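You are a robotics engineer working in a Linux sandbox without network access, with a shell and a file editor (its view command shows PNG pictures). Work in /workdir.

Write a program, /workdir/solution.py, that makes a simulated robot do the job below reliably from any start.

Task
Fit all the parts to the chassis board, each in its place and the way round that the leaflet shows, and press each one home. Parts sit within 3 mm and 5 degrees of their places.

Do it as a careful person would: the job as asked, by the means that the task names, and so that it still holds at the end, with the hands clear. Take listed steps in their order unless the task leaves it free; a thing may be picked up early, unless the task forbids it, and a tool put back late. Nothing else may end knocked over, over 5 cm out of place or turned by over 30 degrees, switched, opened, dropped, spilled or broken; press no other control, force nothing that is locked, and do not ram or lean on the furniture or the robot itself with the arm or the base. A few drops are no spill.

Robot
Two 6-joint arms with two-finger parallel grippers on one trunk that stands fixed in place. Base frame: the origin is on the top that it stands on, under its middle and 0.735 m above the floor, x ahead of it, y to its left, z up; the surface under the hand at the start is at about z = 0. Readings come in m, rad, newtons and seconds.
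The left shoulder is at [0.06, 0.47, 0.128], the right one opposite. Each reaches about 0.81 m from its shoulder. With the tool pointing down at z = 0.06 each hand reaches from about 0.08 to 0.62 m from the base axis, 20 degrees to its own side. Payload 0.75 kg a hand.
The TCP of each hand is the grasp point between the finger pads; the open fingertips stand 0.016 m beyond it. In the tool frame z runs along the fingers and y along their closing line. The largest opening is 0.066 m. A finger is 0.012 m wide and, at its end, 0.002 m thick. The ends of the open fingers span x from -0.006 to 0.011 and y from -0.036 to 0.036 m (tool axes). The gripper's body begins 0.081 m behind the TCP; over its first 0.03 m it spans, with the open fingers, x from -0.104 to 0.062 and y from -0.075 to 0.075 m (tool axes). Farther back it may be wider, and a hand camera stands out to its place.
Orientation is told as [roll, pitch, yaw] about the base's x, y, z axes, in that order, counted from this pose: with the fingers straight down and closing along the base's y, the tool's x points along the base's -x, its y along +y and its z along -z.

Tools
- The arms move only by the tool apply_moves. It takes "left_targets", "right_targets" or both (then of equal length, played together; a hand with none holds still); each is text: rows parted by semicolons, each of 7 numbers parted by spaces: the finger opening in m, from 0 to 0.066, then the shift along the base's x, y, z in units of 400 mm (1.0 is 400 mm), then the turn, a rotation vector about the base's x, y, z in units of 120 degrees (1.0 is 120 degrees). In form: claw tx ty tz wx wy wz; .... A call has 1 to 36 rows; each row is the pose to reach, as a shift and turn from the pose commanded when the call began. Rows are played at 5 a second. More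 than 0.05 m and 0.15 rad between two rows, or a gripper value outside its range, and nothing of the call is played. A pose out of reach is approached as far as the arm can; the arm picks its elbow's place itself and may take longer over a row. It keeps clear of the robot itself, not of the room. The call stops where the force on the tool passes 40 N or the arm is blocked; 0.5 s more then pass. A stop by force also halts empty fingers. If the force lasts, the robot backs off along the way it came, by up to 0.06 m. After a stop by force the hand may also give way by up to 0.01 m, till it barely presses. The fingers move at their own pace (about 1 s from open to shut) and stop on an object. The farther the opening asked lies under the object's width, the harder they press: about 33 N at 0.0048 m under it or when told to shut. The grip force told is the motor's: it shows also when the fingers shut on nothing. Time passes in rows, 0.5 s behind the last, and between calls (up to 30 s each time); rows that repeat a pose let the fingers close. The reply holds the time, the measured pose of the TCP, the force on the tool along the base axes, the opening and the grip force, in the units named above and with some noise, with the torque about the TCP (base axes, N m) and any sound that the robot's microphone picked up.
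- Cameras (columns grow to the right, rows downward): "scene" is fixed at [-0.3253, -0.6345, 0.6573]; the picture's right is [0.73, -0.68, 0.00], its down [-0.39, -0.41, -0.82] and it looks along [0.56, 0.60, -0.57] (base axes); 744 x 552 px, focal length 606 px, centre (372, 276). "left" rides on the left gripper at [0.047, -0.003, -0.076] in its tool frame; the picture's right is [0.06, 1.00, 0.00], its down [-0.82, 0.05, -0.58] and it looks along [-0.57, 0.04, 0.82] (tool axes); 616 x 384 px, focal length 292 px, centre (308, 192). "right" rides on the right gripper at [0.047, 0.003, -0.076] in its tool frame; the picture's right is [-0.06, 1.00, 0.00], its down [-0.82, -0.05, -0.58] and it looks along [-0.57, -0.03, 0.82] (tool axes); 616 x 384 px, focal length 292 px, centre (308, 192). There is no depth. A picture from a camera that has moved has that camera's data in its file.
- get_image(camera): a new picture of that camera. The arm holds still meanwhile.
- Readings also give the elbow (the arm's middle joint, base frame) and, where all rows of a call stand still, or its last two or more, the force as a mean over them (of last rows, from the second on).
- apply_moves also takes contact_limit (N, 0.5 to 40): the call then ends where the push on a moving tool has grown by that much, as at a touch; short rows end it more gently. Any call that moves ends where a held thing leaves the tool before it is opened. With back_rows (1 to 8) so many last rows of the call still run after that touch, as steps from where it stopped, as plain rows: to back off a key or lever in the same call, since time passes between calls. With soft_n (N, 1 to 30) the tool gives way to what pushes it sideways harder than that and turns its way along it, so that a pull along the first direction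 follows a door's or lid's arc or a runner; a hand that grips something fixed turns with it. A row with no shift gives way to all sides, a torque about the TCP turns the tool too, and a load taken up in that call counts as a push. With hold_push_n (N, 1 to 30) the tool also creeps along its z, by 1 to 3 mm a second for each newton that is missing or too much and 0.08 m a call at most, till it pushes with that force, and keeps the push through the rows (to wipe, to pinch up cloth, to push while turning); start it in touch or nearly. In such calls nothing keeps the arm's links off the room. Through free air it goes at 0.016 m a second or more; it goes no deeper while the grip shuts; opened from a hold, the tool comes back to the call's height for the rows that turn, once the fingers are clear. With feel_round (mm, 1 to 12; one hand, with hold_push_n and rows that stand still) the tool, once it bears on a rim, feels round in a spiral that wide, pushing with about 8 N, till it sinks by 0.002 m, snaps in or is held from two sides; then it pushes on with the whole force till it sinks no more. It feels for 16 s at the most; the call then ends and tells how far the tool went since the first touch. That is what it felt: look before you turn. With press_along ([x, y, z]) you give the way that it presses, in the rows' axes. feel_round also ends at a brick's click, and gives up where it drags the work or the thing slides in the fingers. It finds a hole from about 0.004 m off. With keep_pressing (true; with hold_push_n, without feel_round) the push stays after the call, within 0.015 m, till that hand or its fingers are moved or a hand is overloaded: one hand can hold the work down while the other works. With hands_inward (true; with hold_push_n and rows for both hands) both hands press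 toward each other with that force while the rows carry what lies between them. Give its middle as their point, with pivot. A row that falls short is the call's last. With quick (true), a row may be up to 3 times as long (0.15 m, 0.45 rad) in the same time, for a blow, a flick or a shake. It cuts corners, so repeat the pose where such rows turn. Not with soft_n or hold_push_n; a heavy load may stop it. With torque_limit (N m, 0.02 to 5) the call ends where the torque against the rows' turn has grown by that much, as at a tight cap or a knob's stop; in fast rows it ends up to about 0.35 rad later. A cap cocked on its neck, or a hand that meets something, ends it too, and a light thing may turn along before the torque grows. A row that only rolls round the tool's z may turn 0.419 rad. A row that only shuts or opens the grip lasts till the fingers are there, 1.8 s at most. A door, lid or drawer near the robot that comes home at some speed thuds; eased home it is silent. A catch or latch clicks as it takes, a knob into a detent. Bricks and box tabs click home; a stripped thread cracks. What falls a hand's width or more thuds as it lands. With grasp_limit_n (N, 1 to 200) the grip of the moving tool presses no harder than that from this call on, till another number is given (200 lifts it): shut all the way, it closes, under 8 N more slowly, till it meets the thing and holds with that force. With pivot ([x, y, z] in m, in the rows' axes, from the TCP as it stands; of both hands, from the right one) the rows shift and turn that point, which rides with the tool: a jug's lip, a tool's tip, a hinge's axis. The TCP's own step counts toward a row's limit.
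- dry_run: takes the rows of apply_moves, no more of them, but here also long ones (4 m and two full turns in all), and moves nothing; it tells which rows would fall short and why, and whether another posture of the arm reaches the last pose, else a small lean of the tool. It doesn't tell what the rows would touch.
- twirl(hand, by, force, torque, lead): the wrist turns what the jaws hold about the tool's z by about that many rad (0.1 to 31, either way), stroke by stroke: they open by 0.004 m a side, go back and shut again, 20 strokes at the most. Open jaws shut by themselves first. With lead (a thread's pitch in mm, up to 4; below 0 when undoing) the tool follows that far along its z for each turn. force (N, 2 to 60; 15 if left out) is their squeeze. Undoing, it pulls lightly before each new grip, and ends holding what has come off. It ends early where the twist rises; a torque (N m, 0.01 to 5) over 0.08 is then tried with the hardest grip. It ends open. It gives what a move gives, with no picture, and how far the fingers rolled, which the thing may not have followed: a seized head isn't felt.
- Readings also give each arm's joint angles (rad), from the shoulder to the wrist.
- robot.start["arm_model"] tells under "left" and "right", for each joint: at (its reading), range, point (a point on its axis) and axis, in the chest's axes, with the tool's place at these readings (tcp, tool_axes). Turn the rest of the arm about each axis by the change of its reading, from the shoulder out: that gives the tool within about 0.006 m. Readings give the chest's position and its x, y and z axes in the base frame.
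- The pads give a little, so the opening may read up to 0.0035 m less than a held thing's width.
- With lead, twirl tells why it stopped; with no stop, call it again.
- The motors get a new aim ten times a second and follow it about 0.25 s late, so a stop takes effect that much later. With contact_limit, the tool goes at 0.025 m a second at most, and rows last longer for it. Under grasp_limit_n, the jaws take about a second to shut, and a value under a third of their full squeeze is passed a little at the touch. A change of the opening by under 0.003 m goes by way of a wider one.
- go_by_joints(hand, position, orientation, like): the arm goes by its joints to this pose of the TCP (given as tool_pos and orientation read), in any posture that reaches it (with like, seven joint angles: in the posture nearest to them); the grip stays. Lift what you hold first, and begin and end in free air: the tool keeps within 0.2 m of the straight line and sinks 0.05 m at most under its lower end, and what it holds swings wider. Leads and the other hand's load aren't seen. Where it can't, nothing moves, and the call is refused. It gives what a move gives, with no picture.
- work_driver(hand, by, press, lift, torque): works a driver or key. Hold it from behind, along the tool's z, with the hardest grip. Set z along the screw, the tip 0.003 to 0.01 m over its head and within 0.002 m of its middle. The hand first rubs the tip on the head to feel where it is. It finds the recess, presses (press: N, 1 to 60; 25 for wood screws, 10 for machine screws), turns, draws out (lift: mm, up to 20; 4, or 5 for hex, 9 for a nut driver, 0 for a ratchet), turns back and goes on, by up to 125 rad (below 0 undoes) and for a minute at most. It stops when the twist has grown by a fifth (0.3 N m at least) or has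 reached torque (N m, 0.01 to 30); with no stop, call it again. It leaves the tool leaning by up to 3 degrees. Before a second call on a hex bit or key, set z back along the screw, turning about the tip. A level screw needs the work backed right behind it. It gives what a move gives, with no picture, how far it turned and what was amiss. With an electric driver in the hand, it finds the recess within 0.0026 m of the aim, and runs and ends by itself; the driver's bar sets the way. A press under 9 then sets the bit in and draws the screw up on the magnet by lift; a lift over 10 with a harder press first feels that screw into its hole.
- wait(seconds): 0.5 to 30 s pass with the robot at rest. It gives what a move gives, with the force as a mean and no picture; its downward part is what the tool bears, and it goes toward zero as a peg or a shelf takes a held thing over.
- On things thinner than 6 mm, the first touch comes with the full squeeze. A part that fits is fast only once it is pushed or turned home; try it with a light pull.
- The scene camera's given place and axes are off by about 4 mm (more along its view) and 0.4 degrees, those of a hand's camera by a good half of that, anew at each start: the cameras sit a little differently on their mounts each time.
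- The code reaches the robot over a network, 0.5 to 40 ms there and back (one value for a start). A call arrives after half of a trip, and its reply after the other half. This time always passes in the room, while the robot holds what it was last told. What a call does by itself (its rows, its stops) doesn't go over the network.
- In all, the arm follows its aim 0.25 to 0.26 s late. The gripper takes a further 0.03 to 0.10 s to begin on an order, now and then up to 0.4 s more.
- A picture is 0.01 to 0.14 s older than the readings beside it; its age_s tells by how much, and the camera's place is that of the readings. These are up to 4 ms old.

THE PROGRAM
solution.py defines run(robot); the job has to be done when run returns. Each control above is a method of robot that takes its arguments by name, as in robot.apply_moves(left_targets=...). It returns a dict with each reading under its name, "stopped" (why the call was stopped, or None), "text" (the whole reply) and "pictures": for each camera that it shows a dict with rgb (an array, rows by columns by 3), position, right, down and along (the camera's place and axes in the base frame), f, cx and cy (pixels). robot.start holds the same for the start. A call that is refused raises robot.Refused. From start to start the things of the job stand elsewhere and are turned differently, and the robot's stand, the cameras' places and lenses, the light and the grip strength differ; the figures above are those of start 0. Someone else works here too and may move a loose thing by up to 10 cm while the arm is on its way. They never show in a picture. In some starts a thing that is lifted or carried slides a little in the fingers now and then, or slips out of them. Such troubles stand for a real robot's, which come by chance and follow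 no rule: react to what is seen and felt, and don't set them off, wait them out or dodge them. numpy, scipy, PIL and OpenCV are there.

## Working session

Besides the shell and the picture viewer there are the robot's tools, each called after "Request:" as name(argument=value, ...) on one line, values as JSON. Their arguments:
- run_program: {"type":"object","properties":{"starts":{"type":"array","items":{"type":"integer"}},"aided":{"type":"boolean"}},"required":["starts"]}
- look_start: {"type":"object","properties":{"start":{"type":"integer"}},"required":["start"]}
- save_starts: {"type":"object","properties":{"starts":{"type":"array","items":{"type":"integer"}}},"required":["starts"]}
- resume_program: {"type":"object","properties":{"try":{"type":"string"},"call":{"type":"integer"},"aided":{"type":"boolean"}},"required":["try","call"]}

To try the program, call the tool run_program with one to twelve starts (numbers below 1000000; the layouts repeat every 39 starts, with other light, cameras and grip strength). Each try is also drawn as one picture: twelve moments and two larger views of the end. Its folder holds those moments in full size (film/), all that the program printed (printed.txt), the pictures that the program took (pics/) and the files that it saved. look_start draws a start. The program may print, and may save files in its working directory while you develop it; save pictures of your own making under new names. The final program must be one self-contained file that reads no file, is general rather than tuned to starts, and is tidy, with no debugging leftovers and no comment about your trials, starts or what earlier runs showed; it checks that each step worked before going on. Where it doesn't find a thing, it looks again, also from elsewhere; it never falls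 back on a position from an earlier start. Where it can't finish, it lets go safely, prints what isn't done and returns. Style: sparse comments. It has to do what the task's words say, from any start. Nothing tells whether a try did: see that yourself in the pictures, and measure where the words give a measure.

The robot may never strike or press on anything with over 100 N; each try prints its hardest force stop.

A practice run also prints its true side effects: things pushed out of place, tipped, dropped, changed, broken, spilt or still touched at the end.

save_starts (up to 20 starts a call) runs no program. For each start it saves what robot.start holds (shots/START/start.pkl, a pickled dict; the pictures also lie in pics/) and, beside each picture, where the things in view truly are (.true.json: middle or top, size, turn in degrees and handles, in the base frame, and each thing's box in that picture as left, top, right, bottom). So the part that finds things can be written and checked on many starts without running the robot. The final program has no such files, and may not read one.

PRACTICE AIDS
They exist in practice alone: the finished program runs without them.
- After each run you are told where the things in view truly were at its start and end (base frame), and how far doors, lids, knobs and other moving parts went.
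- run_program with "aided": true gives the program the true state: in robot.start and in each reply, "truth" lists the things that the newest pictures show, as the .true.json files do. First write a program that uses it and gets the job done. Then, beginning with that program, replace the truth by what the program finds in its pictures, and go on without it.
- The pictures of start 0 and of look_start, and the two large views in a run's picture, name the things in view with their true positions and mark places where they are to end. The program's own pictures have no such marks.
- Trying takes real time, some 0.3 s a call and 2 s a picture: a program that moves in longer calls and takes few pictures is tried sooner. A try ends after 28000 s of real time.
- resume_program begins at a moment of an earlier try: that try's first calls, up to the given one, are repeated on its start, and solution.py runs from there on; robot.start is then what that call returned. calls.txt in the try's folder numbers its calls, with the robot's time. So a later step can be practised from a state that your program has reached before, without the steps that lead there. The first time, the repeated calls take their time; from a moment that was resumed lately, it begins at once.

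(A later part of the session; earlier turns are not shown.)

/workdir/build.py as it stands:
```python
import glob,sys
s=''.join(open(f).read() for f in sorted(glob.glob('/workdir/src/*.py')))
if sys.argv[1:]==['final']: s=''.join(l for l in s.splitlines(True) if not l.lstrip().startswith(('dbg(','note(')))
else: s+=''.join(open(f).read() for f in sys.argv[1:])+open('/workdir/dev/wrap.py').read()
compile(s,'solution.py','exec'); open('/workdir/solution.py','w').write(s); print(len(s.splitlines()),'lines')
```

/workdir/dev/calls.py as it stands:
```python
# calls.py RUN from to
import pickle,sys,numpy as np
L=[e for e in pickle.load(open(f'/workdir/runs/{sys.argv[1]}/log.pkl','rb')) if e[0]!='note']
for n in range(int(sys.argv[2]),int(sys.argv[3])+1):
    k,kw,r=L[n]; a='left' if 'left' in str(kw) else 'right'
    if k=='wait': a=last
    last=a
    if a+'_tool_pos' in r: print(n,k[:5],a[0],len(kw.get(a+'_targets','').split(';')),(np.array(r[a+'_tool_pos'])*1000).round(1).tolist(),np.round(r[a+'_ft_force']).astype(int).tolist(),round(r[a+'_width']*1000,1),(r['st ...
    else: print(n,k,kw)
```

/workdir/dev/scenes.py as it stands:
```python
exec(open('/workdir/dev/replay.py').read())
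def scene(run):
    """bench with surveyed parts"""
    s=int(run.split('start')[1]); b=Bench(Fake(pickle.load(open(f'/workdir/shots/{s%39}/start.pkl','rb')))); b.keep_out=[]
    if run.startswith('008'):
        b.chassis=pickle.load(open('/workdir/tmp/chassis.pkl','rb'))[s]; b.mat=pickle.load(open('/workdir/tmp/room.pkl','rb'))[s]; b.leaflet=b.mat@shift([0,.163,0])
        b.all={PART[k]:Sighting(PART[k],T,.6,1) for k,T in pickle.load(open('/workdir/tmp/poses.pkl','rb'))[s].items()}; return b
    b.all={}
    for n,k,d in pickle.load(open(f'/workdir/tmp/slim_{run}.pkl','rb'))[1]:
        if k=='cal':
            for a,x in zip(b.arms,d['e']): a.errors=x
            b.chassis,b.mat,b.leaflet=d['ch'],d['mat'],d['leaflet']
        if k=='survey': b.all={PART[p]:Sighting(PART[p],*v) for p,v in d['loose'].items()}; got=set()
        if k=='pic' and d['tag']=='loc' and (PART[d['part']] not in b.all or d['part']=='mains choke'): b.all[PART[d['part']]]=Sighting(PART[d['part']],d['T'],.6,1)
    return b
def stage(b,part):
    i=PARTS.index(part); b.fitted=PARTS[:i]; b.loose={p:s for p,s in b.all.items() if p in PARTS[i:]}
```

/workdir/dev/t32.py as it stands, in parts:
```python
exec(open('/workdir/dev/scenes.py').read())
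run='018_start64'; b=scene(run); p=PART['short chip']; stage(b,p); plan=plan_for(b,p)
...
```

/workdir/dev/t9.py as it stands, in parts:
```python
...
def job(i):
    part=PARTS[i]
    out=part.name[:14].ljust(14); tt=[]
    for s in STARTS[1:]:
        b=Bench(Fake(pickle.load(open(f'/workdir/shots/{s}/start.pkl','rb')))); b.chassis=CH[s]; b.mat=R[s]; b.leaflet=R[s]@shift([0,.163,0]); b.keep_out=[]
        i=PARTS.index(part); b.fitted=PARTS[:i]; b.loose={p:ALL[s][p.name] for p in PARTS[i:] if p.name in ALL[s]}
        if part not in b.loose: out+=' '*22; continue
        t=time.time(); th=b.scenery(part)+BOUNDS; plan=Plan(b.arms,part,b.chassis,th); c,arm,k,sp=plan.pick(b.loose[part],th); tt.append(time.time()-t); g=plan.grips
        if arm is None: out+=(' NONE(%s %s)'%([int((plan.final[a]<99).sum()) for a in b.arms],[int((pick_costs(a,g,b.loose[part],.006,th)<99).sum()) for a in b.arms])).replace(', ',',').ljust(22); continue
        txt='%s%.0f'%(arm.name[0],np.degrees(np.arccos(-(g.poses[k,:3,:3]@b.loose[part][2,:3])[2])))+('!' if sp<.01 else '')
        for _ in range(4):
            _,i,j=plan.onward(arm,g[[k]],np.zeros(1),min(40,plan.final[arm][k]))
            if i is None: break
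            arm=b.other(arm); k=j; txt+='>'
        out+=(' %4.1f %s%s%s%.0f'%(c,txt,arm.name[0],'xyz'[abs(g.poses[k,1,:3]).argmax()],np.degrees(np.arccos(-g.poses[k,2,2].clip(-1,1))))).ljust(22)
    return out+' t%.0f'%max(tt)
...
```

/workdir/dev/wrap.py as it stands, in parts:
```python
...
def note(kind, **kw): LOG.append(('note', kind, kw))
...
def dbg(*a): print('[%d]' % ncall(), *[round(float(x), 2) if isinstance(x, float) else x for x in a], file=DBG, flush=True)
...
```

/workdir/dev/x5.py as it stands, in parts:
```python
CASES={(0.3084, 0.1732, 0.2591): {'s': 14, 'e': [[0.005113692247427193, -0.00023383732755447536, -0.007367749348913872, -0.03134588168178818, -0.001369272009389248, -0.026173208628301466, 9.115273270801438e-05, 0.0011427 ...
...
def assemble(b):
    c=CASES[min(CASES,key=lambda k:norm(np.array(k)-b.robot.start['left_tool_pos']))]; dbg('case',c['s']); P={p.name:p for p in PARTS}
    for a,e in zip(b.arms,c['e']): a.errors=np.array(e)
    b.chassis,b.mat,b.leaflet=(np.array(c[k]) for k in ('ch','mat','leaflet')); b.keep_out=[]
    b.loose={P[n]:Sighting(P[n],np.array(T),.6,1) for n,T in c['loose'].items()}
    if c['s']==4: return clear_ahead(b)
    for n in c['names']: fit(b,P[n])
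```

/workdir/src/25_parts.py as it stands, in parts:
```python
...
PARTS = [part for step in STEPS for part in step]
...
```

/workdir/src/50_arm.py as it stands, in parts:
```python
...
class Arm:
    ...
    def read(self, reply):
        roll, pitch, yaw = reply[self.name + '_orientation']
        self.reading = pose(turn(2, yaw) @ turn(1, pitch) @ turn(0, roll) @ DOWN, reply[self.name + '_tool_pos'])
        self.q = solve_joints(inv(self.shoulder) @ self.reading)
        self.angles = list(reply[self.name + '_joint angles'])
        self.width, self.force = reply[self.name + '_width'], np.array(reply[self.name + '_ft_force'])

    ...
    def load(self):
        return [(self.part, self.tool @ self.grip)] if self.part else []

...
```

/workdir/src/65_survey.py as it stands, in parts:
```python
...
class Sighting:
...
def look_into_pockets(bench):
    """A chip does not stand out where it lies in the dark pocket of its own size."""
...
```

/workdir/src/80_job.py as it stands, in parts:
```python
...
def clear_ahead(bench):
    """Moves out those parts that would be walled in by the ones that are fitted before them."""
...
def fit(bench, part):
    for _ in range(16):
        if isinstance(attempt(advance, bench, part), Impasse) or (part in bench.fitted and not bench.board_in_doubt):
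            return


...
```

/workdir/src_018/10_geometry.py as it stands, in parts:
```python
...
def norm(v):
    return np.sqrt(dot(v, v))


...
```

```bash
cd /workdir; cat > dev/mk5.py <<'EOF'
# writes dev/x5.py: single parts with a stored calibration: mk5.py CAP RUN:part,part ...
exec(open('/workdir/dev/scenes.py').read())
D={}
for arg in sys.argv[2:]:
    run,names=arg.split(':'); names=[next((p.name for p in PARTS if n in p.name),n) for n in names.split(',')]
    b=scene(run); s=int(run.split('start')[1])
    key=tuple(np.round(pickle.load(open(f'/workdir/shots/{s}/start.pkl','rb'))['left_tool_pos'],4).tolist())
    D[key]=dict(s=s,e=[a.errors.tolist() for a in b.arms],ch=b.chassis.tolist(),mat=b.mat.tolist(),leaflet=b.leaflet.tolist(),names=names,loose={p.name:x.T.tolist() for p,x in b.all.items() if x.share>.5})
open('/workdir/dev/x5.py','w').write('\nCASES='+repr(D)+'''
TIME_ALLOWED=%s
def assemble(b):
    c=CASES[min(CASES,key=lambda k:norm(np.array(k)-b.robot.start['left_tool_pos']))]; dbg('case',c['s']); P={p.name:p for p in PARTS}
    for a,e in zip(b.arms,c['e']): a.errors=np.array(e)
    b.chassis,b.mat,b.leaflet=(np.array(c[k]) for k in ('ch','mat','leaflet')); b.keep_out=[]
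    note('cal', e=[a.errors for a in b.arms], ch=b.chassis, mat=b.mat, leaflet=b.leaflet)
    b.loose={P[n]:Sighting(P[n],np.array(T),.6,1) for n,T in c['loose'].items()}
    for n in c['names']:
        if n=='pockets': look_into_pockets(b)
        elif n=='ahead': clear_ahead(b)
        else: fit(b,P[n])
    print('FITTED',[p.name for p in b.fitted])
'''%sys.argv[1])
EOF
python3 dev/mk5.py 480 "018_start64:short chip,fuse,long chip" "018_start73:choke,short chip" "018_start75:delay,brown" "018_start69:pockets,long chip,short chip" "018_start41:brown,relay" "018_start52:pockets,brown,short chip" "018_start53:brown,short chip" "018_start55:brown,short chip" && python3 build.py dev/x5.py
```

```text
2408 lines
```

Request:
run_program(starts=[64,73,75,69,41,52,53,55], aided=true)

```text
start 64: the program ran to its end; ended at 511 s after 244 calls; force stops 0; side effects: none; picture: runs/022_start64/film.png
truly, at the start (base frame, m): chassis board middle [0.376, 0.022, 0.027], turned 1.0 degrees; green module card middle [0.462, 0.26, 0.043], turned -90.0 degrees; red module card middle [0.38, -0.23, 0.043], turned -90.0 degrees; blue module card middle [0.298, 0.33, 0.043], turned -90.0 degrees; yellow module card middle [0.462, -0.23, 0.043], turned -90.0 degrees; flyback transformer middle [0.225, 0.314, 0.037], turned -155.0 degrees; silver heat sink middle [0.556, -0.309, 0.009], turned -51.0 degrees; yellow transformer middle [0.513, -0.446, 0.014], turned 25.0 degrees; gold heat sink middle [0.361, 0.135, 0.028], turned 1.0 degrees; tuner can middle [0.223, 0.18, 0.021], turned 180.0 degrees; large blue capacitor middle [0.306, -0.44, 0.012], turned -95.0 degrees; small brown capacitor middle [0.561, 0.322, 0.01], turned -78.0 degrees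; delay line middle [0.32, 0.396, 0.017], turned -176.0 degrees; long chip middle [0.459, -0.132, 0.018], turned 68.0 degrees; mains choke middle [0.205, -0.41, 0.012], turned 58.0 degrees; fuse carrier middle [0.467, 0.422, 0.011], turned 81.0 degrees
truly, at the end (base frame, m): chassis board middle [0.376, 0.022, 0.027], turned 1.0 degrees; green module card middle [0.456, 0.286, 0.043], turned -96.0 degrees; blue module card middle [0.301, 0.374, 0.043], turned -95.0 degrees; yellow module card middle [0.462, -0.23, 0.043], turned -90.0 degrees; flyback transformer middle [0.224, 0.314, 0.037], turned -155.0 degrees; silver heat sink middle [0.556, -0.309, 0.009], turned -51.0 degrees; yellow transformer middle [0.513, -0.446, 0.014], turned 25.0 degrees; gold heat sink middle [0.361, 0.135, 0.028], turned 1.0 degrees; tuner can middle [0.217, 0.188, 0.018], turned 180.0 degrees; large blue capacitor middle [0.306, -0.44, 0.012], turned -95.0 degrees; small brown capacitor middle [0.561, 0.322, 0.01], turned -78.0 degrees; delay line middle [0.324, 0.411, 0.017], turned 174.0 degrees; long chip middle [0.383, -0.361, 0.03], turned -122.0 degrees; mains choke middle [0.205, -0.41, 0.012], turned 58.0 degrees; fuse carrier middle [0.32, -0.053, 0.049], turned -179.0 degrees; blue relay middle [0.342, -0.154, 0.019], turned 135.0 degrees
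The job takes too long.
Not fitted: green card, red card, blue card, yellow card, flyback transformer, silver heat sink, yellow transformer, gold heat sink, tuner, blue capacitor, brown capacitor, delay line, long chip, mains choke, relay, thermistor
real 618 in calls 555, calls 244 pics 66 sim 511

start 73: the program ran to its end; ended at 258 s after 125 calls; force stops 0; side effects: none; picture: runs/022_start73/film.png
truly, at the start (base frame, m): chassis board middle [0.355, -0.07, 0.027], turned -90.0 degrees; green module card middle [0.462, 0.21, 0.043], turned -90.0 degrees; red module card middle [0.38, -0.28, 0.043], turned -90.0 degrees; blue module card middle [0.298, 0.28, 0.043], turned -90.0 degrees; yellow module card middle [0.462, -0.28, 0.043], turned -90.0 degrees; flyback transformer middle [0.47, 0.39, 0.017], turned 17.0 degrees; yellow transformer middle [0.555, -0.443, 0.014], turned 69.0 degrees; gold heat sink middle [0.548, 0.203, 0.009], turned 14.0 degrees; tuner can middle [0.577, 0.288, 0.008], turned 65.0 degrees; large blue capacitor middle [0.183, -0.186, 0.012], turned -88.0 degrees; small brown capacitor middle [0.233, 0.092, 0.021], turned 116.0 degrees; delay line middle [0.24, 0.367, 0.005], turned -175.0 degrees; long chip middle [0.448, -0.48, 0.014], turned 152.0 degrees; mains choke middle [0.186, -0.491, 0.012], turned 34.0 degrees; fuse carrier middle [0.243, 0.146, 0.017], turned 26.0 degrees; blue relay middle [0.207, -0.415, 0.01], turned -116.0 degrees
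truly, at the end (base frame, m): chassis board middle [0.355, -0.07, 0.027], turned -90.0 degrees; green module card middle [0.462, 0.21, 0.043], turned -90.0 degrees; red module card middle [0.38, -0.28, 0.043], turned -90.0 degrees; blue module card middle [0.298, 0.28, 0.043], turned -90.0 degrees; yellow module card middle [0.462, -0.28, 0.043], turned -90.0 degrees; flyback transformer middle [0.47, 0.39, 0.017], turned 17.0 degrees; silver heat sink middle [0.233, -0.316, 0.02], turned -39.0 degrees; yellow transformer middle [0.555, -0.443, 0.014], turned 69.0 degrees; gold heat sink middle [0.548, 0.203, 0.009], turned 14.0 degrees; tuner can middle [0.577, 0.288, 0.008], turned 65.0 degrees; large blue capacitor middle [0.183, -0.186, 0.012], turned -88.0 degrees; small brown capacitor middle [0.233, 0.092, 0.021], turned 116.0 degrees; delay line middle [0.24, 0.367, 0.005], turned -175.0 degrees; long chip middle [0.448, -0.48, 0.014], turned 152.0 degrees; mains choke middle [0.186, -0.491, 0.012], turned 34.0 degrees; fuse carrier middle [0.243, 0.146, 0.017], turned 26.0 degrees
mains choke: no hand can get at it
short chip: the fingers did not get hold of it
short chip: the fingers did not get hold of it
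FITTED ['short chip']
Not fitted: green card, red card, blue card, yellow card, flyback transformer, silver heat sink, yellow transformer, gold heat sink, tuner, blue capacitor, brown capacitor, delay line, long chip, mains choke, fuse carrier, relay, thermistor
real 358 in calls 333, calls 125 pics 31 sim 258

start 75: the program ran to its end; ended at 200 s after 87 calls; force stops 0; side effects: none; picture: runs/022_start75/film.png
truly, at the start (base frame, m): chassis board middle [0.305, 0.08, 0.027], turned -90.0 degrees; green module card middle [0.412, 0.36, 0.043], turned -90.0 degrees; red module card middle [0.33, -0.13, 0.043], turned -90.0 degrees; blue module card middle [0.248, 0.43, 0.043], turned -90.0 degrees; yellow module card middle [0.412, -0.13, 0.043], turned -90.0 degrees; flyback transformer middle [0.146, 0.318, 0.022], turned 77.0 degrees; silver heat sink middle [0.478, -0.216, 0.015], turned -90.0 degrees; yellow transformer middle [0.52, -0.291, 0.017], turned -25.0 degrees; gold heat sink middle [0.248, 0.29, 0.04], turned -90.0 degrees; tuner can middle [0.355, 0.514, 0.023], turned -156.0 degrees; large blue capacitor middle [0.33, -0.2, 0.039], turned -90.0 degrees; small brown capacitor middle [0.508, 0.396, 0.01], turned 135.0 degrees; long chip middle [0.148, -0.267, 0.008], turned 93.0 degrees; mains choke middle [0.488, -0.27, 0.008], turned -159.0 degrees; fuse carrier middle [0.467, 0.331, 0.022], turned -11.0 degrees; blue relay middle [0.239, -0.342, 0.01], turned -31.0 degrees
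truly, at the end (base frame, m): chassis board middle [0.305, 0.08, 0.027], turned -90.0 degrees; green module card middle [0.412, 0.36, 0.043], turned -90.0 degrees; red module card middle [0.33, -0.13, 0.043], turned -90.0 degrees; yellow module card middle [0.412, -0.13, 0.043], turned -90.0 degrees; flyback transformer middle [0.146, 0.318, 0.022], turned 77.0 degrees; silver heat sink middle [0.478, -0.216, 0.015], turned -90.0 degrees; yellow transformer middle [0.52, -0.291, 0.017], turned -25.0 degrees; gold heat sink middle [0.248, 0.29, 0.04], turned -90.0 degrees; tuner can middle [0.355, 0.514, 0.023], turned -156.0 degrees; large blue capacitor middle [0.33, -0.2, 0.039], turned -90.0 degrees; small brown capacitor middle [0.273, 0.139, 0.049], turned -90.0 degrees; long chip middle [0.148, -0.267, 0.008], turned 93.0 degrees; mains choke middle [0.488, -0.27, 0.008], turned -159.0 degrees; blue relay middle [0.239, -0.342, 0.01], turned -31.0 degrees; white thermistor middle [0.523, -0.183, 0.007], turned 167.0 degrees; short chip middle [0.503, 0.453, 0.007], turned -88.0 degrees
delay line: no hand can get at it
brown capacitor: it has slid in the fingers
FITTED ['brown capacitor']
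Not fitted: green card, red card, blue card, yellow card, flyback transformer, silver heat sink, yellow transformer, gold heat sink, tuner, blue capacitor, delay line, long chip, mains choke, fuse carrier, relay, thermistor, short chip
real 270 in calls 247, calls 87 pics 25 sim 200

start 69: the program ran to its end; ended at 488 s after 194 calls; force stops 0; side effects: none; picture: runs/022_start69/film.png
truly, at the start (base frame, m): chassis board middle [0.355, 0.03, 0.027], turned -90.0 degrees; green module card middle [0.462, 0.31, 0.043], turned -90.0 degrees; red module card middle [0.38, -0.18, 0.043], turned -90.0 degrees; blue module card middle [0.298, 0.38, 0.043], turned -90.0 degrees; yellow module card middle [0.462, -0.18, 0.043], turned -90.0 degrees; flyback transformer middle [0.466, 0.452, 0.022], turned 13.0 degrees; silver heat sink middle [0.491, -0.064, 0.02], turned -171.0 degrees; yellow transformer middle [0.342, -0.394, 0.017], turned -61.0 degrees; gold heat sink middle [0.539, 0.316, 0.01], turned 73.0 degrees; tuner can middle [0.285, 0.466, 0.023], turned -99.0 degrees; large blue capacitor middle [0.192, -0.218, 0.022], turned -138.0 degrees; small brown capacitor middle [0.349, 0.444, 0.014], turned 172.0 degrees; delay line middle [0.57, 0.278, 0.005], turned -176.0 degrees; long chip middle [0.298, -0.18, 0.025], turned -90.0 degrees; mains choke middle [0.187, -0.331, 0.008], turned -87.0 degrees; fuse carrier middle [0.54, 0.387, 0.011], turned -54.0 degrees
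truly, at the end (base frame, m): chassis board middle [0.355, 0.03, 0.027], turned -90.0 degrees; green module card middle [0.462, 0.31, 0.043], turned -90.0 degrees; red module card middle [0.38, -0.18, 0.043], turned -90.0 degrees; blue module card middle [0.298, 0.38, 0.043], turned -90.0 degrees; yellow module card middle [0.462, -0.18, 0.043], turned -90.0 degrees; flyback transformer middle [0.466, 0.452, 0.022], turned 13.0 degrees; silver heat sink middle [0.491, -0.064, 0.02], turned -171.0 degrees; yellow transformer middle [0.342, -0.394, 0.017], turned -61.0 degrees; gold heat sink middle [0.539, 0.316, 0.01], turned 73.0 degrees; tuner can middle [0.285, 0.466, 0.023], turned -99.0 degrees; large blue capacitor middle [0.192, -0.218, 0.022], turned -138.0 degrees; small brown capacitor middle [0.349, 0.444, 0.014], turned 172.0 degrees; delay line middle [0.57, 0.278, 0.005], turned -176.0 degrees; long chip middle [0.298, -0.18, 0.025], turned -90.0 degrees; mains choke middle [0.187, -0.331, 0.008], turned -87.0 degrees; fuse carrier middle [0.54, 0.387, 0.011], turned -54.0 degrees
The job takes too long.
Not fitted: green card, red card, blue card, yellow card, flyback transformer, silver heat sink, yellow transformer, gold heat sink, tuner, blue capacitor, brown capacitor, delay line, long chip, mains choke, fuse carrier, relay, thermistor, short chip
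real 529 in calls 438, calls 194 pics 81 sim 488

start 41: the program ran to its end; ended at 289 s after 135 calls; force stops 0; side effects: none; picture: runs/022_start41/film.png
truly, at the start (base frame, m): chassis board middle [0.305, 0.03, 0.027], turned -90.0 degrees; green module card middle [0.412, 0.31, 0.043], turned -90.0 degrees; red module card middle [0.33, -0.18, 0.043], turned -90.0 degrees; blue module card middle [0.248, 0.38, 0.043], turned -90.0 degrees; yellow module card middle [0.412, -0.18, 0.043], turned -90.0 degrees; flyback transformer middle [0.177, 0.21, 0.028], turned 164.0 degrees; silver heat sink middle [0.189, -0.31, 0.021], turned -140.0 degrees; yellow transformer middle [0.382, -0.397, 0.019], turned -106.0 degrees; gold heat sink middle [0.464, 0.356, 0.022], turned -137.0 degrees; tuner can middle [0.408, 0.24, 0.04], turned -90.0 degrees; large blue capacitor middle [0.505, -0.236, 0.012], turned 78.0 degrees; small brown capacitor middle [0.18, 0.479, 0.01], turned -173.0 degrees; delay line middle [0.19, 0.323, 0.016], turned 7.0 degrees; long chip middle [0.316, -0.408, 0.007], turned -37.0 degrees; mains choke middle [0.479, -0.042, 0.014], turned -89.0 degrees; fuse carrier middle [0.471, 0.448, 0.011], turned -113.0 degrees
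truly, at the end (base frame, m): chassis board middle [0.305, 0.03, 0.027], turned -90.0 degrees; green module card middle [0.412, 0.31, 0.043], turned -90.0 degrees; red module card middle [0.33, -0.18, 0.043], turned -90.0 degrees; blue module card middle [0.248, 0.38, 0.043], turned -90.0 degrees; yellow module card middle [0.412, -0.18, 0.043], turned -90.0 degrees; flyback transformer middle [0.177, 0.21, 0.028], turned 164.0 degrees; silver heat sink middle [0.189, -0.31, 0.021], turned -140.0 degrees; yellow transformer middle [0.382, -0.397, 0.019], turned -106.0 degrees; gold heat sink middle [0.464, 0.356, 0.022], turned -137.0 degrees; large blue capacitor middle [0.505, -0.236, 0.012], turned 78.0 degrees; small brown capacitor middle [0.273, 0.088, 0.048], turned -90.0 degrees; delay line middle [0.19, 0.323, 0.016], turned 7.0 degrees; long chip middle [0.316, -0.408, 0.007], turned -37.0 degrees; mains choke middle [0.479, -0.042, 0.014], turned -89.0 degrees; fuse carrier middle [0.471, 0.448, 0.011], turned -113.0 degrees; blue relay middle [0.231, 0.041, 0.045], turned -90.0 degrees
brown capacitor: the fingers did not get hold of it
brown capacitor: it has slid in the fingers
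FITTED ['brown capacitor', 'relay']
Not fitted: green card, red card, blue card, yellow card, flyback transformer, silver heat sink, yellow transformer, gold heat sink, tuner, blue capacitor, delay line, long chip, mains choke, fuse carrier, thermistor, short chip
real 391 in calls 357, calls 135 pics 36 sim 289

start 52: the program ran to its end; ended at 493 s after 241 calls; force stops 0; side effects: none; picture: runs/022_start52/film.png
truly, at the start (base frame, m): chassis board middle [0.305, -0.07, 0.027], turned -90.0 degrees; green module card middle [0.412, 0.21, 0.043], turned -90.0 degrees; red module card middle [0.33, -0.28, 0.043], turned -90.0 degrees; blue module card middle [0.248, 0.28, 0.043], turned -90.0 degrees; yellow module card middle [0.412, -0.28, 0.043], turned -90.0 degrees; flyback transformer middle [0.444, 0.344, 0.021], turned 133.0 degrees; silver heat sink middle [0.41, -0.493, 0.009], turned -68.0 degrees; yellow transformer middle [0.457, -0.508, 0.017], turned 30.0 degrees; tuner can middle [0.466, 0.08, 0.019], turned 1.0 degrees; large blue capacitor middle [0.181, -0.266, 0.023], turned 89.0 degrees; small brown capacitor middle [0.19, 0.184, 0.021], turned -169.0 degrees; delay line middle [0.206, 0.37, 0.005], turned 135.0 degrees; long chip middle [0.51, -0.321, 0.007], turned -5.0 degrees; mains choke middle [0.448, -0.143, 0.019], turned 162.0 degrees; fuse carrier middle [0.446, 0.0, 0.022], turned 75.0 degrees; blue relay middle [0.46, -0.408, 0.023], turned -93.0 degrees
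truly, at the end (base frame, m): chassis board middle [0.305, -0.07, 0.027], turned -90.0 degrees; green module card middle [0.412, 0.21, 0.043], turned -90.0 degrees; red module card middle [0.33, -0.28, 0.043], turned -90.0 degrees; blue module card middle [0.248, 0.28, 0.043], turned -90.0 degrees; yellow module card middle [0.412, -0.28, 0.043], turned -90.0 degrees; flyback transformer middle [0.444, 0.344, 0.021], turned 133.0 degrees; silver heat sink middle [0.41, -0.493, 0.009], turned -68.0 degrees; yellow transformer middle [0.457, -0.508, 0.017], turned 30.0 degrees; gold heat sink middle [0.488, 0.371, 0.014], turned 122.0 degrees; tuner can middle [0.466, 0.08, 0.019], turned 1.0 degrees; large blue capacitor middle [0.181, -0.266, 0.023], turned 89.0 degrees; small brown capacitor middle [0.273, -0.012, 0.048], turned -90.0 degrees; delay line middle [0.206, 0.37, 0.005], turned 135.0 degrees; long chip middle [0.51, -0.321, 0.007], turned -5.0 degrees; mains choke middle [0.448, -0.143, 0.019], turned 162.0 degrees; fuse carrier middle [0.446, 0.0, 0.022], turned 75.0 degrees
brown capacitor: the fingers did not get hold of it
brown capacitor: it has slid in the fingers
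short chip: it has slid in the fingers
The job takes too long.
Not fitted: green card, red card, blue card, yellow card, flyback transformer, silver heat sink, yellow transformer, gold heat sink, tuner, blue capacitor, delay line, long chip, mains choke, fuse carrier, relay, thermistor, short chip
real 607 in calls 565, calls 241 pics 68 sim 493

start 53: the program ran to its end; ended at 309 s after 159 calls; force stops 0; side effects: none; picture: runs/022_start53/film.png
truly, at the start (base frame, m): chassis board middle [0.305, -0.07, 0.027], turned -90.0 degrees; green module card middle [0.412, 0.21, 0.043], turned -90.0 degrees; red module card middle [0.33, -0.28, 0.043], turned -90.0 degrees; blue module card middle [0.248, 0.28, 0.043], turned -90.0 degrees; yellow module card middle [0.412, -0.28, 0.043], turned -90.0 degrees; flyback transformer middle [0.184, 0.254, 0.042], turned 19.0 degrees; silver heat sink middle [0.304, -0.477, 0.018], turned -4.0 degrees; yellow transformer middle [0.511, -0.339, 0.017], turned -16.0 degrees; gold heat sink middle [0.295, 0.403, 0.009], turned 10.0 degrees; tuner can middle [0.461, 0.039, 0.034], turned -177.0 degrees; large blue capacitor middle [0.412, -0.405, 0.04], turned -49.0 degrees; small brown capacitor middle [0.35, 0.342, 0.011], turned -4.0 degrees; delay line middle [0.355, 0.38, 0.005], turned 155.0 degrees; long chip middle [0.187, -0.285, 0.018], turned 110.0 degrees; mains choke middle [0.438, -0.186, 0.019], turned -68.0 degrees; fuse carrier middle [0.5, 0.233, 0.006], turned 101.0 degrees
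truly, at the end (base frame, m): chassis board middle [0.305, -0.07, 0.027], turned -90.0 degrees; green module card middle [0.412, 0.21, 0.043], turned -90.0 degrees; red module card middle [0.33, -0.28, 0.043], turned -90.0 degrees; blue module card middle [0.248, 0.28, 0.043], turned -90.0 degrees; yellow module card middle [0.412, -0.28, 0.043], turned -90.0 degrees; flyback transformer middle [0.184, 0.254, 0.042], turned 19.0 degrees; silver heat sink middle [0.304, -0.477, 0.018], turned -4.0 degrees; yellow transformer middle [0.511, -0.339, 0.017], turned -16.0 degrees; gold heat sink middle [0.295, 0.403, 0.009], turned 10.0 degrees; tuner can middle [0.461, 0.039, 0.034], turned -177.0 degrees; large blue capacitor middle [0.412, -0.405, 0.04], turned -49.0 degrees; small brown capacitor middle [0.273, -0.012, 0.048], turned -90.0 degrees; delay line middle [0.355, 0.38, 0.005], turned 155.0 degrees; long chip middle [0.187, -0.285, 0.018], turned 110.0 degrees; mains choke middle [0.438, -0.186, 0.019], turned -68.0 degrees; blue relay middle [0.25, -0.273, 0.031], turned 45.0 degrees
FITTED ['brown capacitor', 'short chip']
Not fitted: green card, red card, blue card, yellow card, flyback transformer, silver heat sink, yellow transformer, gold heat sink, tuner, blue capacitor, delay line, long chip, mains choke, fuse carrier, relay, thermistor
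real 414 in calls 382, calls 159 pics 38 sim 309

start 55: the program ran to its end; ended at 423 s after 204 calls; force stops 0; side effects: none; picture: runs/022_start55/film.png
truly, at the start (base frame, m): chassis board middle [0.355, 0.03, 0.027], turned -90.0 degrees; green module card middle [0.462, 0.31, 0.043], turned -90.0 degrees; red module card middle [0.38, -0.18, 0.043], turned -90.0 degrees; blue module card middle [0.298, 0.38, 0.043], turned -90.0 degrees; yellow module card middle [0.462, -0.18, 0.043], turned -90.0 degrees; flyback transformer middle [0.57, 0.3, 0.021], turned 156.0 degrees; silver heat sink middle [0.22, -0.077, 0.02], turned 71.0 degrees; yellow transformer middle [0.472, -0.411, 0.019], turned -87.0 degrees; gold heat sink middle [0.245, 0.29, 0.022], turned -38.0 degrees; tuner can middle [0.491, 0.172, 0.036], turned 12.0 degrees; large blue capacitor middle [0.188, -0.359, 0.012], turned -90.0 degrees; small brown capacitor middle [0.231, 0.369, 0.021], turned 180.0 degrees; delay line middle [0.389, 0.414, 0.034], turned 50.0 degrees; long chip middle [0.204, -0.234, 0.008], turned -88.0 degrees; mains choke middle [0.478, -0.088, 0.022], turned 41.0 degrees; fuse carrier middle [0.337, 0.475, 0.011], turned 8.0 degrees
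truly, at the end (base frame, m): chassis board middle [0.355, 0.03, 0.027], turned -90.0 degrees; green module card middle [0.462, 0.31, 0.043], turned -90.0 degrees; red module card middle [0.38, -0.18, 0.043], turned -90.0 degrees; blue module card middle [0.298, 0.38, 0.043], turned -90.0 degrees; yellow module card middle [0.462, -0.18, 0.043], turned -90.0 degrees; flyback transformer middle [0.57, 0.3, 0.021], turned 156.0 degrees; silver heat sink middle [0.22, -0.077, 0.02], turned 71.0 degrees; yellow transformer middle [0.472, -0.411, 0.019], turned -87.0 degrees; gold heat sink middle [0.245, 0.29, 0.022], turned -38.0 degrees; tuner can middle [0.491, 0.172, 0.036], turned 12.0 degrees; large blue capacitor middle [0.188, -0.359, 0.012], turned -90.0 degrees; small brown capacitor middle [0.323, 0.088, 0.049], turned -90.0 degrees; delay line middle [0.389, 0.414, 0.034], turned 50.0 degrees; long chip middle [0.204, -0.234, 0.008], turned -88.0 degrees; mains choke middle [0.477, -0.092, 0.021], turned 38.0 degrees; fuse carrier middle [0.337, 0.475, 0.011], turned 8.0 degrees
brown capacitor: it has slid in the fingers
short chip: it has slid in the fingers
FITTED ['brown capacitor', 'short chip']
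Not fitted: green card, red card, blue card, yellow card, flyback transformer, silver heat sink, yellow transformer, gold heat sink, tuner, blue capacitor, delay line, long chip, mains choke, fuse carrier, relay, thermistor
real 536 in calls 501, calls 204 pics 51 sim 423
```

```bash
cd /workdir; cut -c1-200 runs/022_start69/dbg.txt | head -40; echo ......; cut -c1-200 runs/022_start73/dbg.txt | head -30; echo .....; cut -c1-200 runs/022_start75/dbg.txt | head -12
```

```text
[0] case 69
[9] pocket long chip (np.float64(0.4524554438698788), array([ 1.27, -0.01,  2.87]), np.True_)
[16] pocket short chip (np.float64(0.1855070653393185), array([ 1.8 ,  0.31, -4.28]), np.False_)
[16] ===== long chip
[19] scan [ 0.27 -0.24  0.03] 1.0000001 True
[21] scan [ 0.56 -0.38  0.01] 0.9424204 True
[23] scan [ 0.46 -0.    0.02] 0.93566626 True
[25] scan [ 0.16 -0.    0.01] 0.8842246 True
[27] scan [ 0.36 -0.41  0.01] 0.8447534 True
[29] scan [ 0.57 -0.24  0.01] 0.84435725 True
[32] scan [ 0.14 -0.3   0.01] 0.75025934 True
[34] scan [ 0.2  -0.44  0.01] 0.5145109 True
[37] scan [ 0.5  -0.12  0.02] 0.46066344 True
[39] scan [ 0.34 -0.    0.04] 0.30843663 True
[42] scan [0.36 0.39 0.03] 0.999986 True
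[44] scan [0.35 0.24 0.03] 0.9544303 True
[46] scan [0.54 0.49 0.01] 0.87774247 True
[48] scan [0.56 0.3  0.01] 0.80132985 True
[50] scan [0.22 0.46 0.01] 0.78493613 True
[52] scan [0.14 0.16 0.01] 0.5003881 True
[54] scan [0.45 0.48 0.01] 0.23956987 True
[56] scan [0.35 0.15 0.04] 0.15913323 True
[58] scan [0.27 0.41 0.03] 0.156409 True
[60] scan [0.13 0.29 0.01] 0.14194334 True
[69] examine [ 184.   -332.      5.01] 0.9 
[69]    sight [('mains choke', 0.64), ('short chip', 0.3), ('long chip', 0.32)]
[76] examine [ 162.59 -235.79   -1.07] 0.82 again
[76]    sight [('short chip', 0.12), ('long chip', 0.2), ('mains choke', 0.04), ('silver heat sink', 0.13)]
[83] examine [484.   -60.    17.01] 0.81 
[83]    sight [('silver heat sink', 0.4), ('short chip', 0.31), ('long chip', 0.22)]
[92] examine [484.   464.     5.01] 0.59 
[92]    sight [('short chip', 0.21), ('mains choke', 0.21), ('fuse carrier', -0.02), ('long chip', 0.24), ('silver heat sink', 0.2)]
[99] examine [444.   484.     5.01] 0.46 
[99]    sight [('short chip', 0.2), ('long chip', 0.14), ('mains choke', 0.1), ('silver heat sink', 0.22)]
[106] examine [468.   332.    29.01] 0.51 
[106]    sight [('short chip', 0.24), ('fuse carrier', 0.05), ('long chip', 0.22), ('silver heat sink', -0.09)]
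[114] examine [464.   488.     5.01] 0.45 
[114]    sight [('short chip', 0.14), ('mains choke', 0.1), ('fuse carrier', 0.13), ('long chip', 0.18), ('silver heat sink', 0.23)]
[122] examine [532.   340.     5.01] 0.44 
[122]    sight [('gold heat sink', 0.61), ('fuse carrier', 0.37), ('mains choke', 0.49), ('long chip', 0.24)]
......
[0] case 73
[0] ===== mains choke
[5] no route right [-0.08 -0.14  0.69 -0.01  1.59  0.38] [-1.37 -0.2   0.89  0.48  1.63  0.97]
[11] LOCATED mains choke [ 190.54 -492.96   14.4 ] moved [-0.37 -0.18 -0.6 ] up [-0.82 -0.58 -0.02] share 0.66 lead 5.55
[11] pick None 40 pad None spare None
[11] pick None 40 pad None spare None
[11] pick None 40 pad None spare None
[11] pick None 40 pad None spare None
[11] askew 0 inf [ 0.15 -0.13 -0.76] 34.33 26.8 [ 0.27 -0.05 -0.96]
[11] SETBACK no hand can get at it
[11] ===== short chip
[18] LOCATED short chip [210.06 259.7   15.56] moved [ 0.38 -0.93  0.22] up [-0.51  0.04  0.86] share 0.63 lead 1.31
[18] pick left 9.83 pad [14.26  0.    5.4 ] spare 14.0
[21] pre [-0.35  0.   -0.9 ] 0.61 share 0.79 10.9
[23] settled 2 [1.06 0.86]
[24] width 13.9 for 14.0
[36] inspect left [ 0.12  0.1  -1.06] [-2.02  0.25 -1.52] share 0.58 lead 0.85 squint [-0.05 -0.18 -0.03] rest [0.2  0.43 1.  ]
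[36] held cost 0.53 seat [inf inf inf inf inf inf] pad [12.87  0.14  3.71] up [ 0.86 -0.04 -0.5 ] pass 453
[36] meeting [ 0.3  -0.08  0.14] [-1.23  0.45 -0.29  0.17  0.86  2.76] [ 0.67  0.42 -0.11  0.79  1.51  1.52]
[41] pre [-0.41 -0.72  0.36] 0.19 share 0.81 9.48
[43] settled 2 [1.82 0.9 ]
[44] width 17.9 for 14.0
[46] SETBACK the fingers did not get hold of it
[57] inspect left [0.11 0.1  0.07] [ 0.05 -0.31  0.23] share 0.63 lead 0.92 squint [-0.17 -0.39  0.11] rest [0.34 0.25 0.26]
[57] held cost 0.53 seat [inf inf inf inf inf inf] pad [13.01  0.05  3.58] up [ 0.87 -0.04 -0.5 ] pass 453
[57] meeting [0.31 0.05 0.14] [-0.77  0.39 -0.14 -0.61  1.32 -1.4 ] [ 1.17  0.36 -0.08 -0.26  0.69 -2.55]
[62] pre [ 1.45 -0.55 -0.  ] 0.12 share 0.54 9.48
[63] settled 1 [0.83]
[64] width 18.1 for 14.0
[66] SETBACK the fingers did not get hold of it
.....
[0] case 75
[0] ===== delay line
[9] LOCATED delay line [188.83 426.04  16.17] moved [ 0.07 -0.01 -0.05] up [-0.84 -0.54 -0.01] share 0.85 lead 1.31
[9] pick None 40 pad None spare None
[9] pick None 40 pad None spare None
[9] pick None 40 pad None spare None
[9] pick None 40 pad None spare None
[9] askew 0 inf [ 0.15 -0.13 -0.76] 46.97 34.0 [-0.44 -0.5  -0.74]
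[9] SETBACK no hand can get at it
[9] ===== brown capacitor
[17] LOCATED brown capacitor [509.5  400.08  10.27] moved [-0.2   0.03  0.01] up [0.7  0.71 0.  ] share 0.74 lead 0.92
[17] pick left 5.89 pad [ 0.09 -0.32  8.96] spare 14.0
```

```bash
cd /workdir; grep -v "settled\|meeting" runs/022_start64/dbg.txt | cut -c1-190 | head -90
```

```text
[0] case 64
[0] ===== short chip
[10] LOCATED short chip [246.11 408.48  11.75] moved [0.54 0.14 1.85] up [ 0.39  0.37 -0.84] share 0.49 lead 0.18
[10] pick left 8.45 pad [0.   2.12 6.22] spare 14.0
[13] pre [-0.79 -0.78 -1.48] 1.74 share 0.43 15.5
[18] width 34.7 for 36.0
[29] inspect left [0.93 4.57 0.89] [-0.74 62.23  0.91] share 0.58 lead 0.37 squint [-0.01 -0.05  0.25] rest [0.17 0.34 0.38]
[29] held cost 1.73 seat [inf inf inf inf inf inf] pad [ 0.08 -1.62  5.54] up [ 0.96  0.01 -0.3 ] pass None
[34] ===== short chip
[42] LOCATED short chip [327.52 314.94  35.9 ] moved [ 0.18  8.18 -2.77] up [-0.58 -0.17 -0.8 ] share 0.39 lead 0.49
[48] examine [292.   356.    29.01] 0.67 
[48]    sight [('blue capacitor', 0.09), ('blue card', 0.54), ('silver heat sink', 0.23)]
[54] examine [324.   380.    17.01] 0.78 
[54]    sight [('delay line', 0.41), ('short chip', 0.19), ('fuse carrier', 0.16)]
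[60] examine [352.   392.     5.01] 0.87 
[60]    sight [('delay line', 0.43), ('short chip', 0.16), ('fuse carrier', -0.06)]
[66] examine [372.   388.     5.01] 0.65 
[66]    sight [('delay line', 0.49), ('fuse carrier', -0.38), ('thermistor', -0.51)]
[73] examine [319.56 397.26   5.92] 0.59 again
[73]    sight [('short chip', 0.16), ('fuse carrier', -0.06), ('mains choke', -0.1)]
[81] examine [280.   384.     5.01] 0.64 
[81]    sight [('fuse carrier', -0.59), ('thermistor', -0.64), ('mains choke', -0.55), ('short chip', -0.15)]
[81] pick left 7.84 pad [ 0.   0.  -3.9] spare 14.0
[85] pre [ 1.15 -0.09 -2.23] 0.78 share 0.16 15.62
[89] width 34.7 for 32.0
[100] inspect left [0.77 0.48 0.92] [  77.14   -0.26 -161.56] share 0.53 lead 0.46 squint [0.02 0.14 0.31] rest [0.31 0.46 1.28]
[100] held cost 2.2 seat [inf inf inf inf inf inf] pad [ 0.19  4.82 -2.49] up [-0.78 -0.    0.63] pass 455
[105] pre [ 0.57 -0.46  0.02] 0.08 share 0.87 10.39
[108] width 13.9 for 14.0
[120] inspect right [ 0.29  1.03 -0.53] [ 1.52 -0.61  0.75] share 0.4 lead 0.44 squint [-0.15  0.1   0.48] rest [0.22 0.32 0.48]
[120] held cost 0.34 seat [ inf  inf 6.02 4.56 4.66 5.2 ] pad [1.54 1.02 5.79] up [ 0.27  0.02 -0.96] pass None
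[126] slides 0.52 0.51 0.52 0.51
[126] hover slid 0.45 seat [-0.21 -0.48 -0.8   3.21  4.52 -0.59] 0.99 2225.88
[130] peck [1.82 0.18 5.88] 5.6
[140] higher 3.0 [ 0.01 -0.42  3.71] 13.9
[141]    reply {'stopped': 'stopped in row 2 (right hand): it sank and bears again, or is held from two sides; the commanded pose is now the measured one', 'the right tool went since the fir
[142] rub feel [-0.07 -0.88  4.27] 0.6
[144] press 8 [ 0.12 -0.91  3.  ] 15.6
[145] press 13 [ 0.12 -0.76  2.59] 19.6
[146] press 17 [ 0.23 -0.68  0.5 ] 23.3
[149] slides 2.14 0.42 1.9 0.45
[149] hover slid 1.9 seat [-0.37 -0.19 -0.54  2.87  4.65 -0.62] 0.98 2341.46
[154] peck [-0.21 -0.86  2.49] 5.5
[155]    reply {'stopped': 'stopped in row 2 (right hand): it sank and bears again, or is held from two sides; the commanded pose is now the measured one', 'the right tool went since the fir
[156] rub feel [-0.17 -1.25 -2.5 ] -2.8
[158] ===== fuse carrier
[170] LOCATED fuse carrier [466.34 423.32  12.59] moved [ 0.03 -0.14  0.08] up [-0.04  0.    1.  ] share 0.55 lead 8.05
[177] examine [432.   388.     5.01] 0.67 
[177]    sight [('fuse carrier', 0.21), ('thermistor', -0.5), ('brown capacitor', -0.42)]
[177] pick left 5.16 pad [-1.93  0.    7.48] spare 14.0
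[182] pre [-0.04  0.06  0.32] 0.58 share 0.84 11.55
[185] width 9.7 for 11.0
[196] inspect left [ 0.23 -0.75 -0.59] [-0.56  0.56 -0.04] share 0.55 lead 6.95 squint [-0.09  0.19 -0.39] rest [0.17 0.29 0.43]
[196] held cost 0.39 seat [2.59 4.44 4.62 5.11 5.4  5.61] pad [-1.94 -0.19  7.77] up [ 0.25 -0.01 -0.97] pass None
[200] slides 1.78 0.42 1.58 0.44
[200] hover slid 1.58 seat [ 0.06 -0.3  -0.27 -1.14  1.87 -0.03] 0.95 2632.06
[205] peck [0.34 0.28 4.62] 1.3
[206]    reply {'stopped': 'stopped in row 2 (left hand): it sank and bears again, or is held from two sides; the commanded pose is now the measured one', 'the left tool went since the first
[207] rub feel [0.63 0.41 0.89] 2.3
[209] ===== long chip
[219] LOCATED long chip [ 458.64 -130.52   19.68] moved [-0.34  0.37 -0.4 ] up [-0.01  0.01  1.  ] share 0.58 lead 0.22
[219] pick right 5.56 pad [-0.07  0.    8.22] spare 14.0
[222] pre [ 0.24 -0.13  0.28] 0.29 share 0.84 8.47
[227] width 13.9 for 14.0
[238] inspect right [ 0.91  1.74 -0.01] [ 0.29 -0.25 -0.29] share 0.43 lead 0.28 squint [-0.42  0.25  0.25] rest [0.38 0.53 1.12]
[238] held cost 0.34 seat [3.84 4.47 4.19 4.63 5.25 6.06] pad [-0.06 -0.99  7.35] up [-0.25  0.01 -0.97] pass None
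```

```bash
cd /workdir; cat dev/im.py; cat runs/022_start64/calls.txt | sed -n 1,45p | cut -c1-90 | grep -n get_image | tr '\n' ' '; grep -n "delay" -A12 runs/018_start75/dbg.txt | grep -v sight | grep -A12 "ahead\|=====" | head -30 | cut -c1-200
```

```text
# im.py RUN:n,n .. whole pictures (last picture at or before call n)
import pickle,sys,numpy as np,cv2
T=[]
for a in sys.argv[1:]:
    run,ns=a.split(':'); L=[e for e in pickle.load(open(f'/workdir/runs/{run}/log.pkl','rb')) if e[0]!='note']
    for n in map(int,ns.split(',')):
        while L[n][0]!='get_image': n-=1
        im=cv2.imdecode(list(L[n][2]['pictures'].values())[0]['rgb'],1)[...,::-1].copy(); cv2.putText(im,f'{run[9:]}:{n}',(4,16),0,.6,(0,255,255),2); T.append(cv2.resize(im,(493,307),interpolation=cv2.INTER_AREA))
c=min(3,len(T))
while len(T)%c: T.append(T[0]*0)
cv2.imwrite('/workdir/tmp/m.png',np.vstack([np.hstack(T[i:i+c]) for i in range(0,len(T),c)]))
5:5 9.3 s get_image 7:7 13.3 s get_image 10:10 19.8 s get_image 13:13 26.8 s get_image 22:22 44.0 s get_image 24:24 47.4 s get_image 26:26 51.1 s get_image 28:28 54.5 s get_image 29:29 54.6 s get_image 37:37 74.7 s get_image 40:40 81.1 s get_image 42:42 84.9 s get_image 44:44 89.5 s get_image 295:[942] ===== delay line
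296:[952] LOCATED delay line [188.49 425.85  16.04] moved [-0.27 -0.2  -0.18] up [-0.84 -0.54 -0.  ] share 0.85 lead 1.54
297-[952] pick None 40 pad None spare None
298-[952] pick None 40 pad None spare None
299-[952] pick None 40 pad None spare None
300-[952] pick None 40 pad None spare None
301-[952] askew 0 4.6 [ 0.19  0.14 -0.39] 44.32 34.0 [-0.37 -0.05 -0.93]
302-[955] pre [ 0.2   0.13 -0.65] 0.34 share 0.87 14.29
303-[957] settled 2 [1.03 0.92]
304-[958] width 41.1 for 34.0
305-[960] SETBACK the fingers did not get hold of it
306:[960] ===== delay line
307:[967] LOCATED delay line [188.75 427.03  16.13] moved [0.26 1.18 0.09] up [-0.85 -0.53 -0.01] share 0.84 lead 1.48
308-[967] pick None 40 pad None spare None
309-[967] pick None 40 pad None spare None
310-[967] pick None 40 pad None spare None
311-[967] pick None 40 pad None spare None
312-[967] askew 0 8.32 [ 0.27 -0.12 -0.4 ] 45.09 34.0 [-0.6  -0.04 -0.8 ]
313-[970] pre [-0.15  0.08 -0.27] 0.39 share 0.85 15.61
314-[971] settled 1 [0.79]
315-[972] width 41.4 for 34.0
316-[974] SETBACK the fingers did not get hold of it
317:[974] ===== delay line
318:[981] LOCATED delay line [188.29 427.11  16.31] moved [-0.46  0.08  0.18] up [-0.85 -0.52 -0.01] share 0.85 lead 1.15
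319-[981] pick None 40 pad None spare None
320-[981] pick None 40 pad None spare None
321-[981] pick None 40 pad None spare None
322-[981] pick None 40 pad None spare None
323-[981] askew 0 5.06 [ 0.17  0.06 -0.36] 49.28 34.0 [-0.43 -0.09 -0.9 ]
324-[985] pre [-0.24 -0.06 -0.51] 0.73 share 0.88 15.23
```

View /workdir/runs/022_start64/film.png

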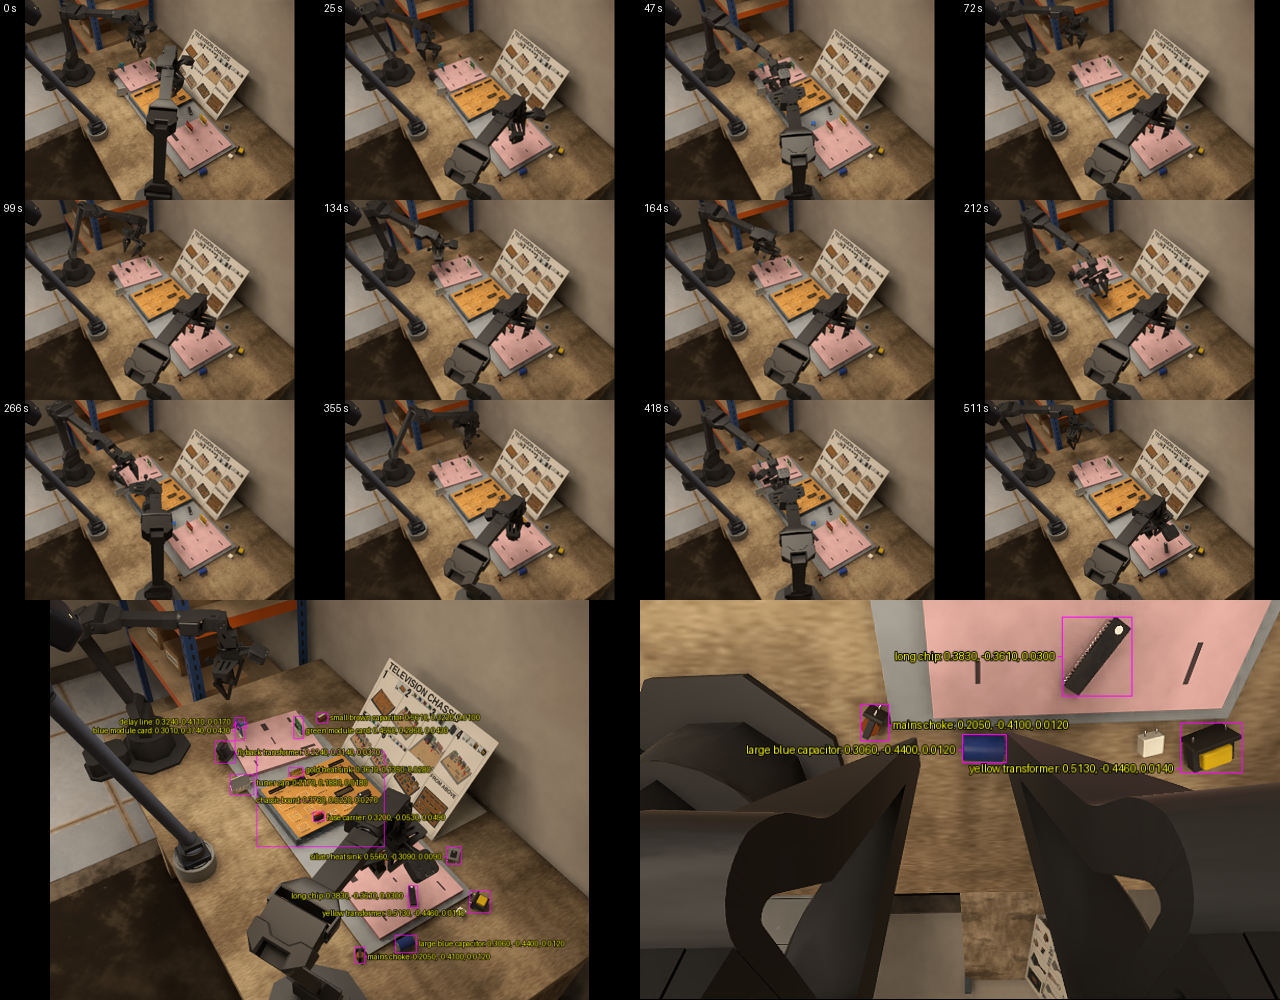

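```bash
cd /workdir; python3 dev/im.py 022_start64:5,10,13,22,37,42; python3 dev/calls.py 022_start64 29 35 | cut -c1-220
```

```text
29 get_image {'camera': 'left'}
30 apply r 14 [290.9, -357.1, 201.3] [0, 0, -2] 66.1  
31 apply l 18 [314.7, 312.3, 72.7] [2, -5, 0] 34.7  
32 apply l 8 [322.6, 304.5, 47.6] [1, -8, 13] 34.7  
33 apply l 1 [317.8, 313.1, 39.5] [0, -2, 2] 49.7  
34 apply l 9 [310.1, 309.2, 90.4] [0, 0, -2] 49.9  
35 apply l 7 [288.0, 354.7, 201.0] [0, -1, -2] 49.9  
```

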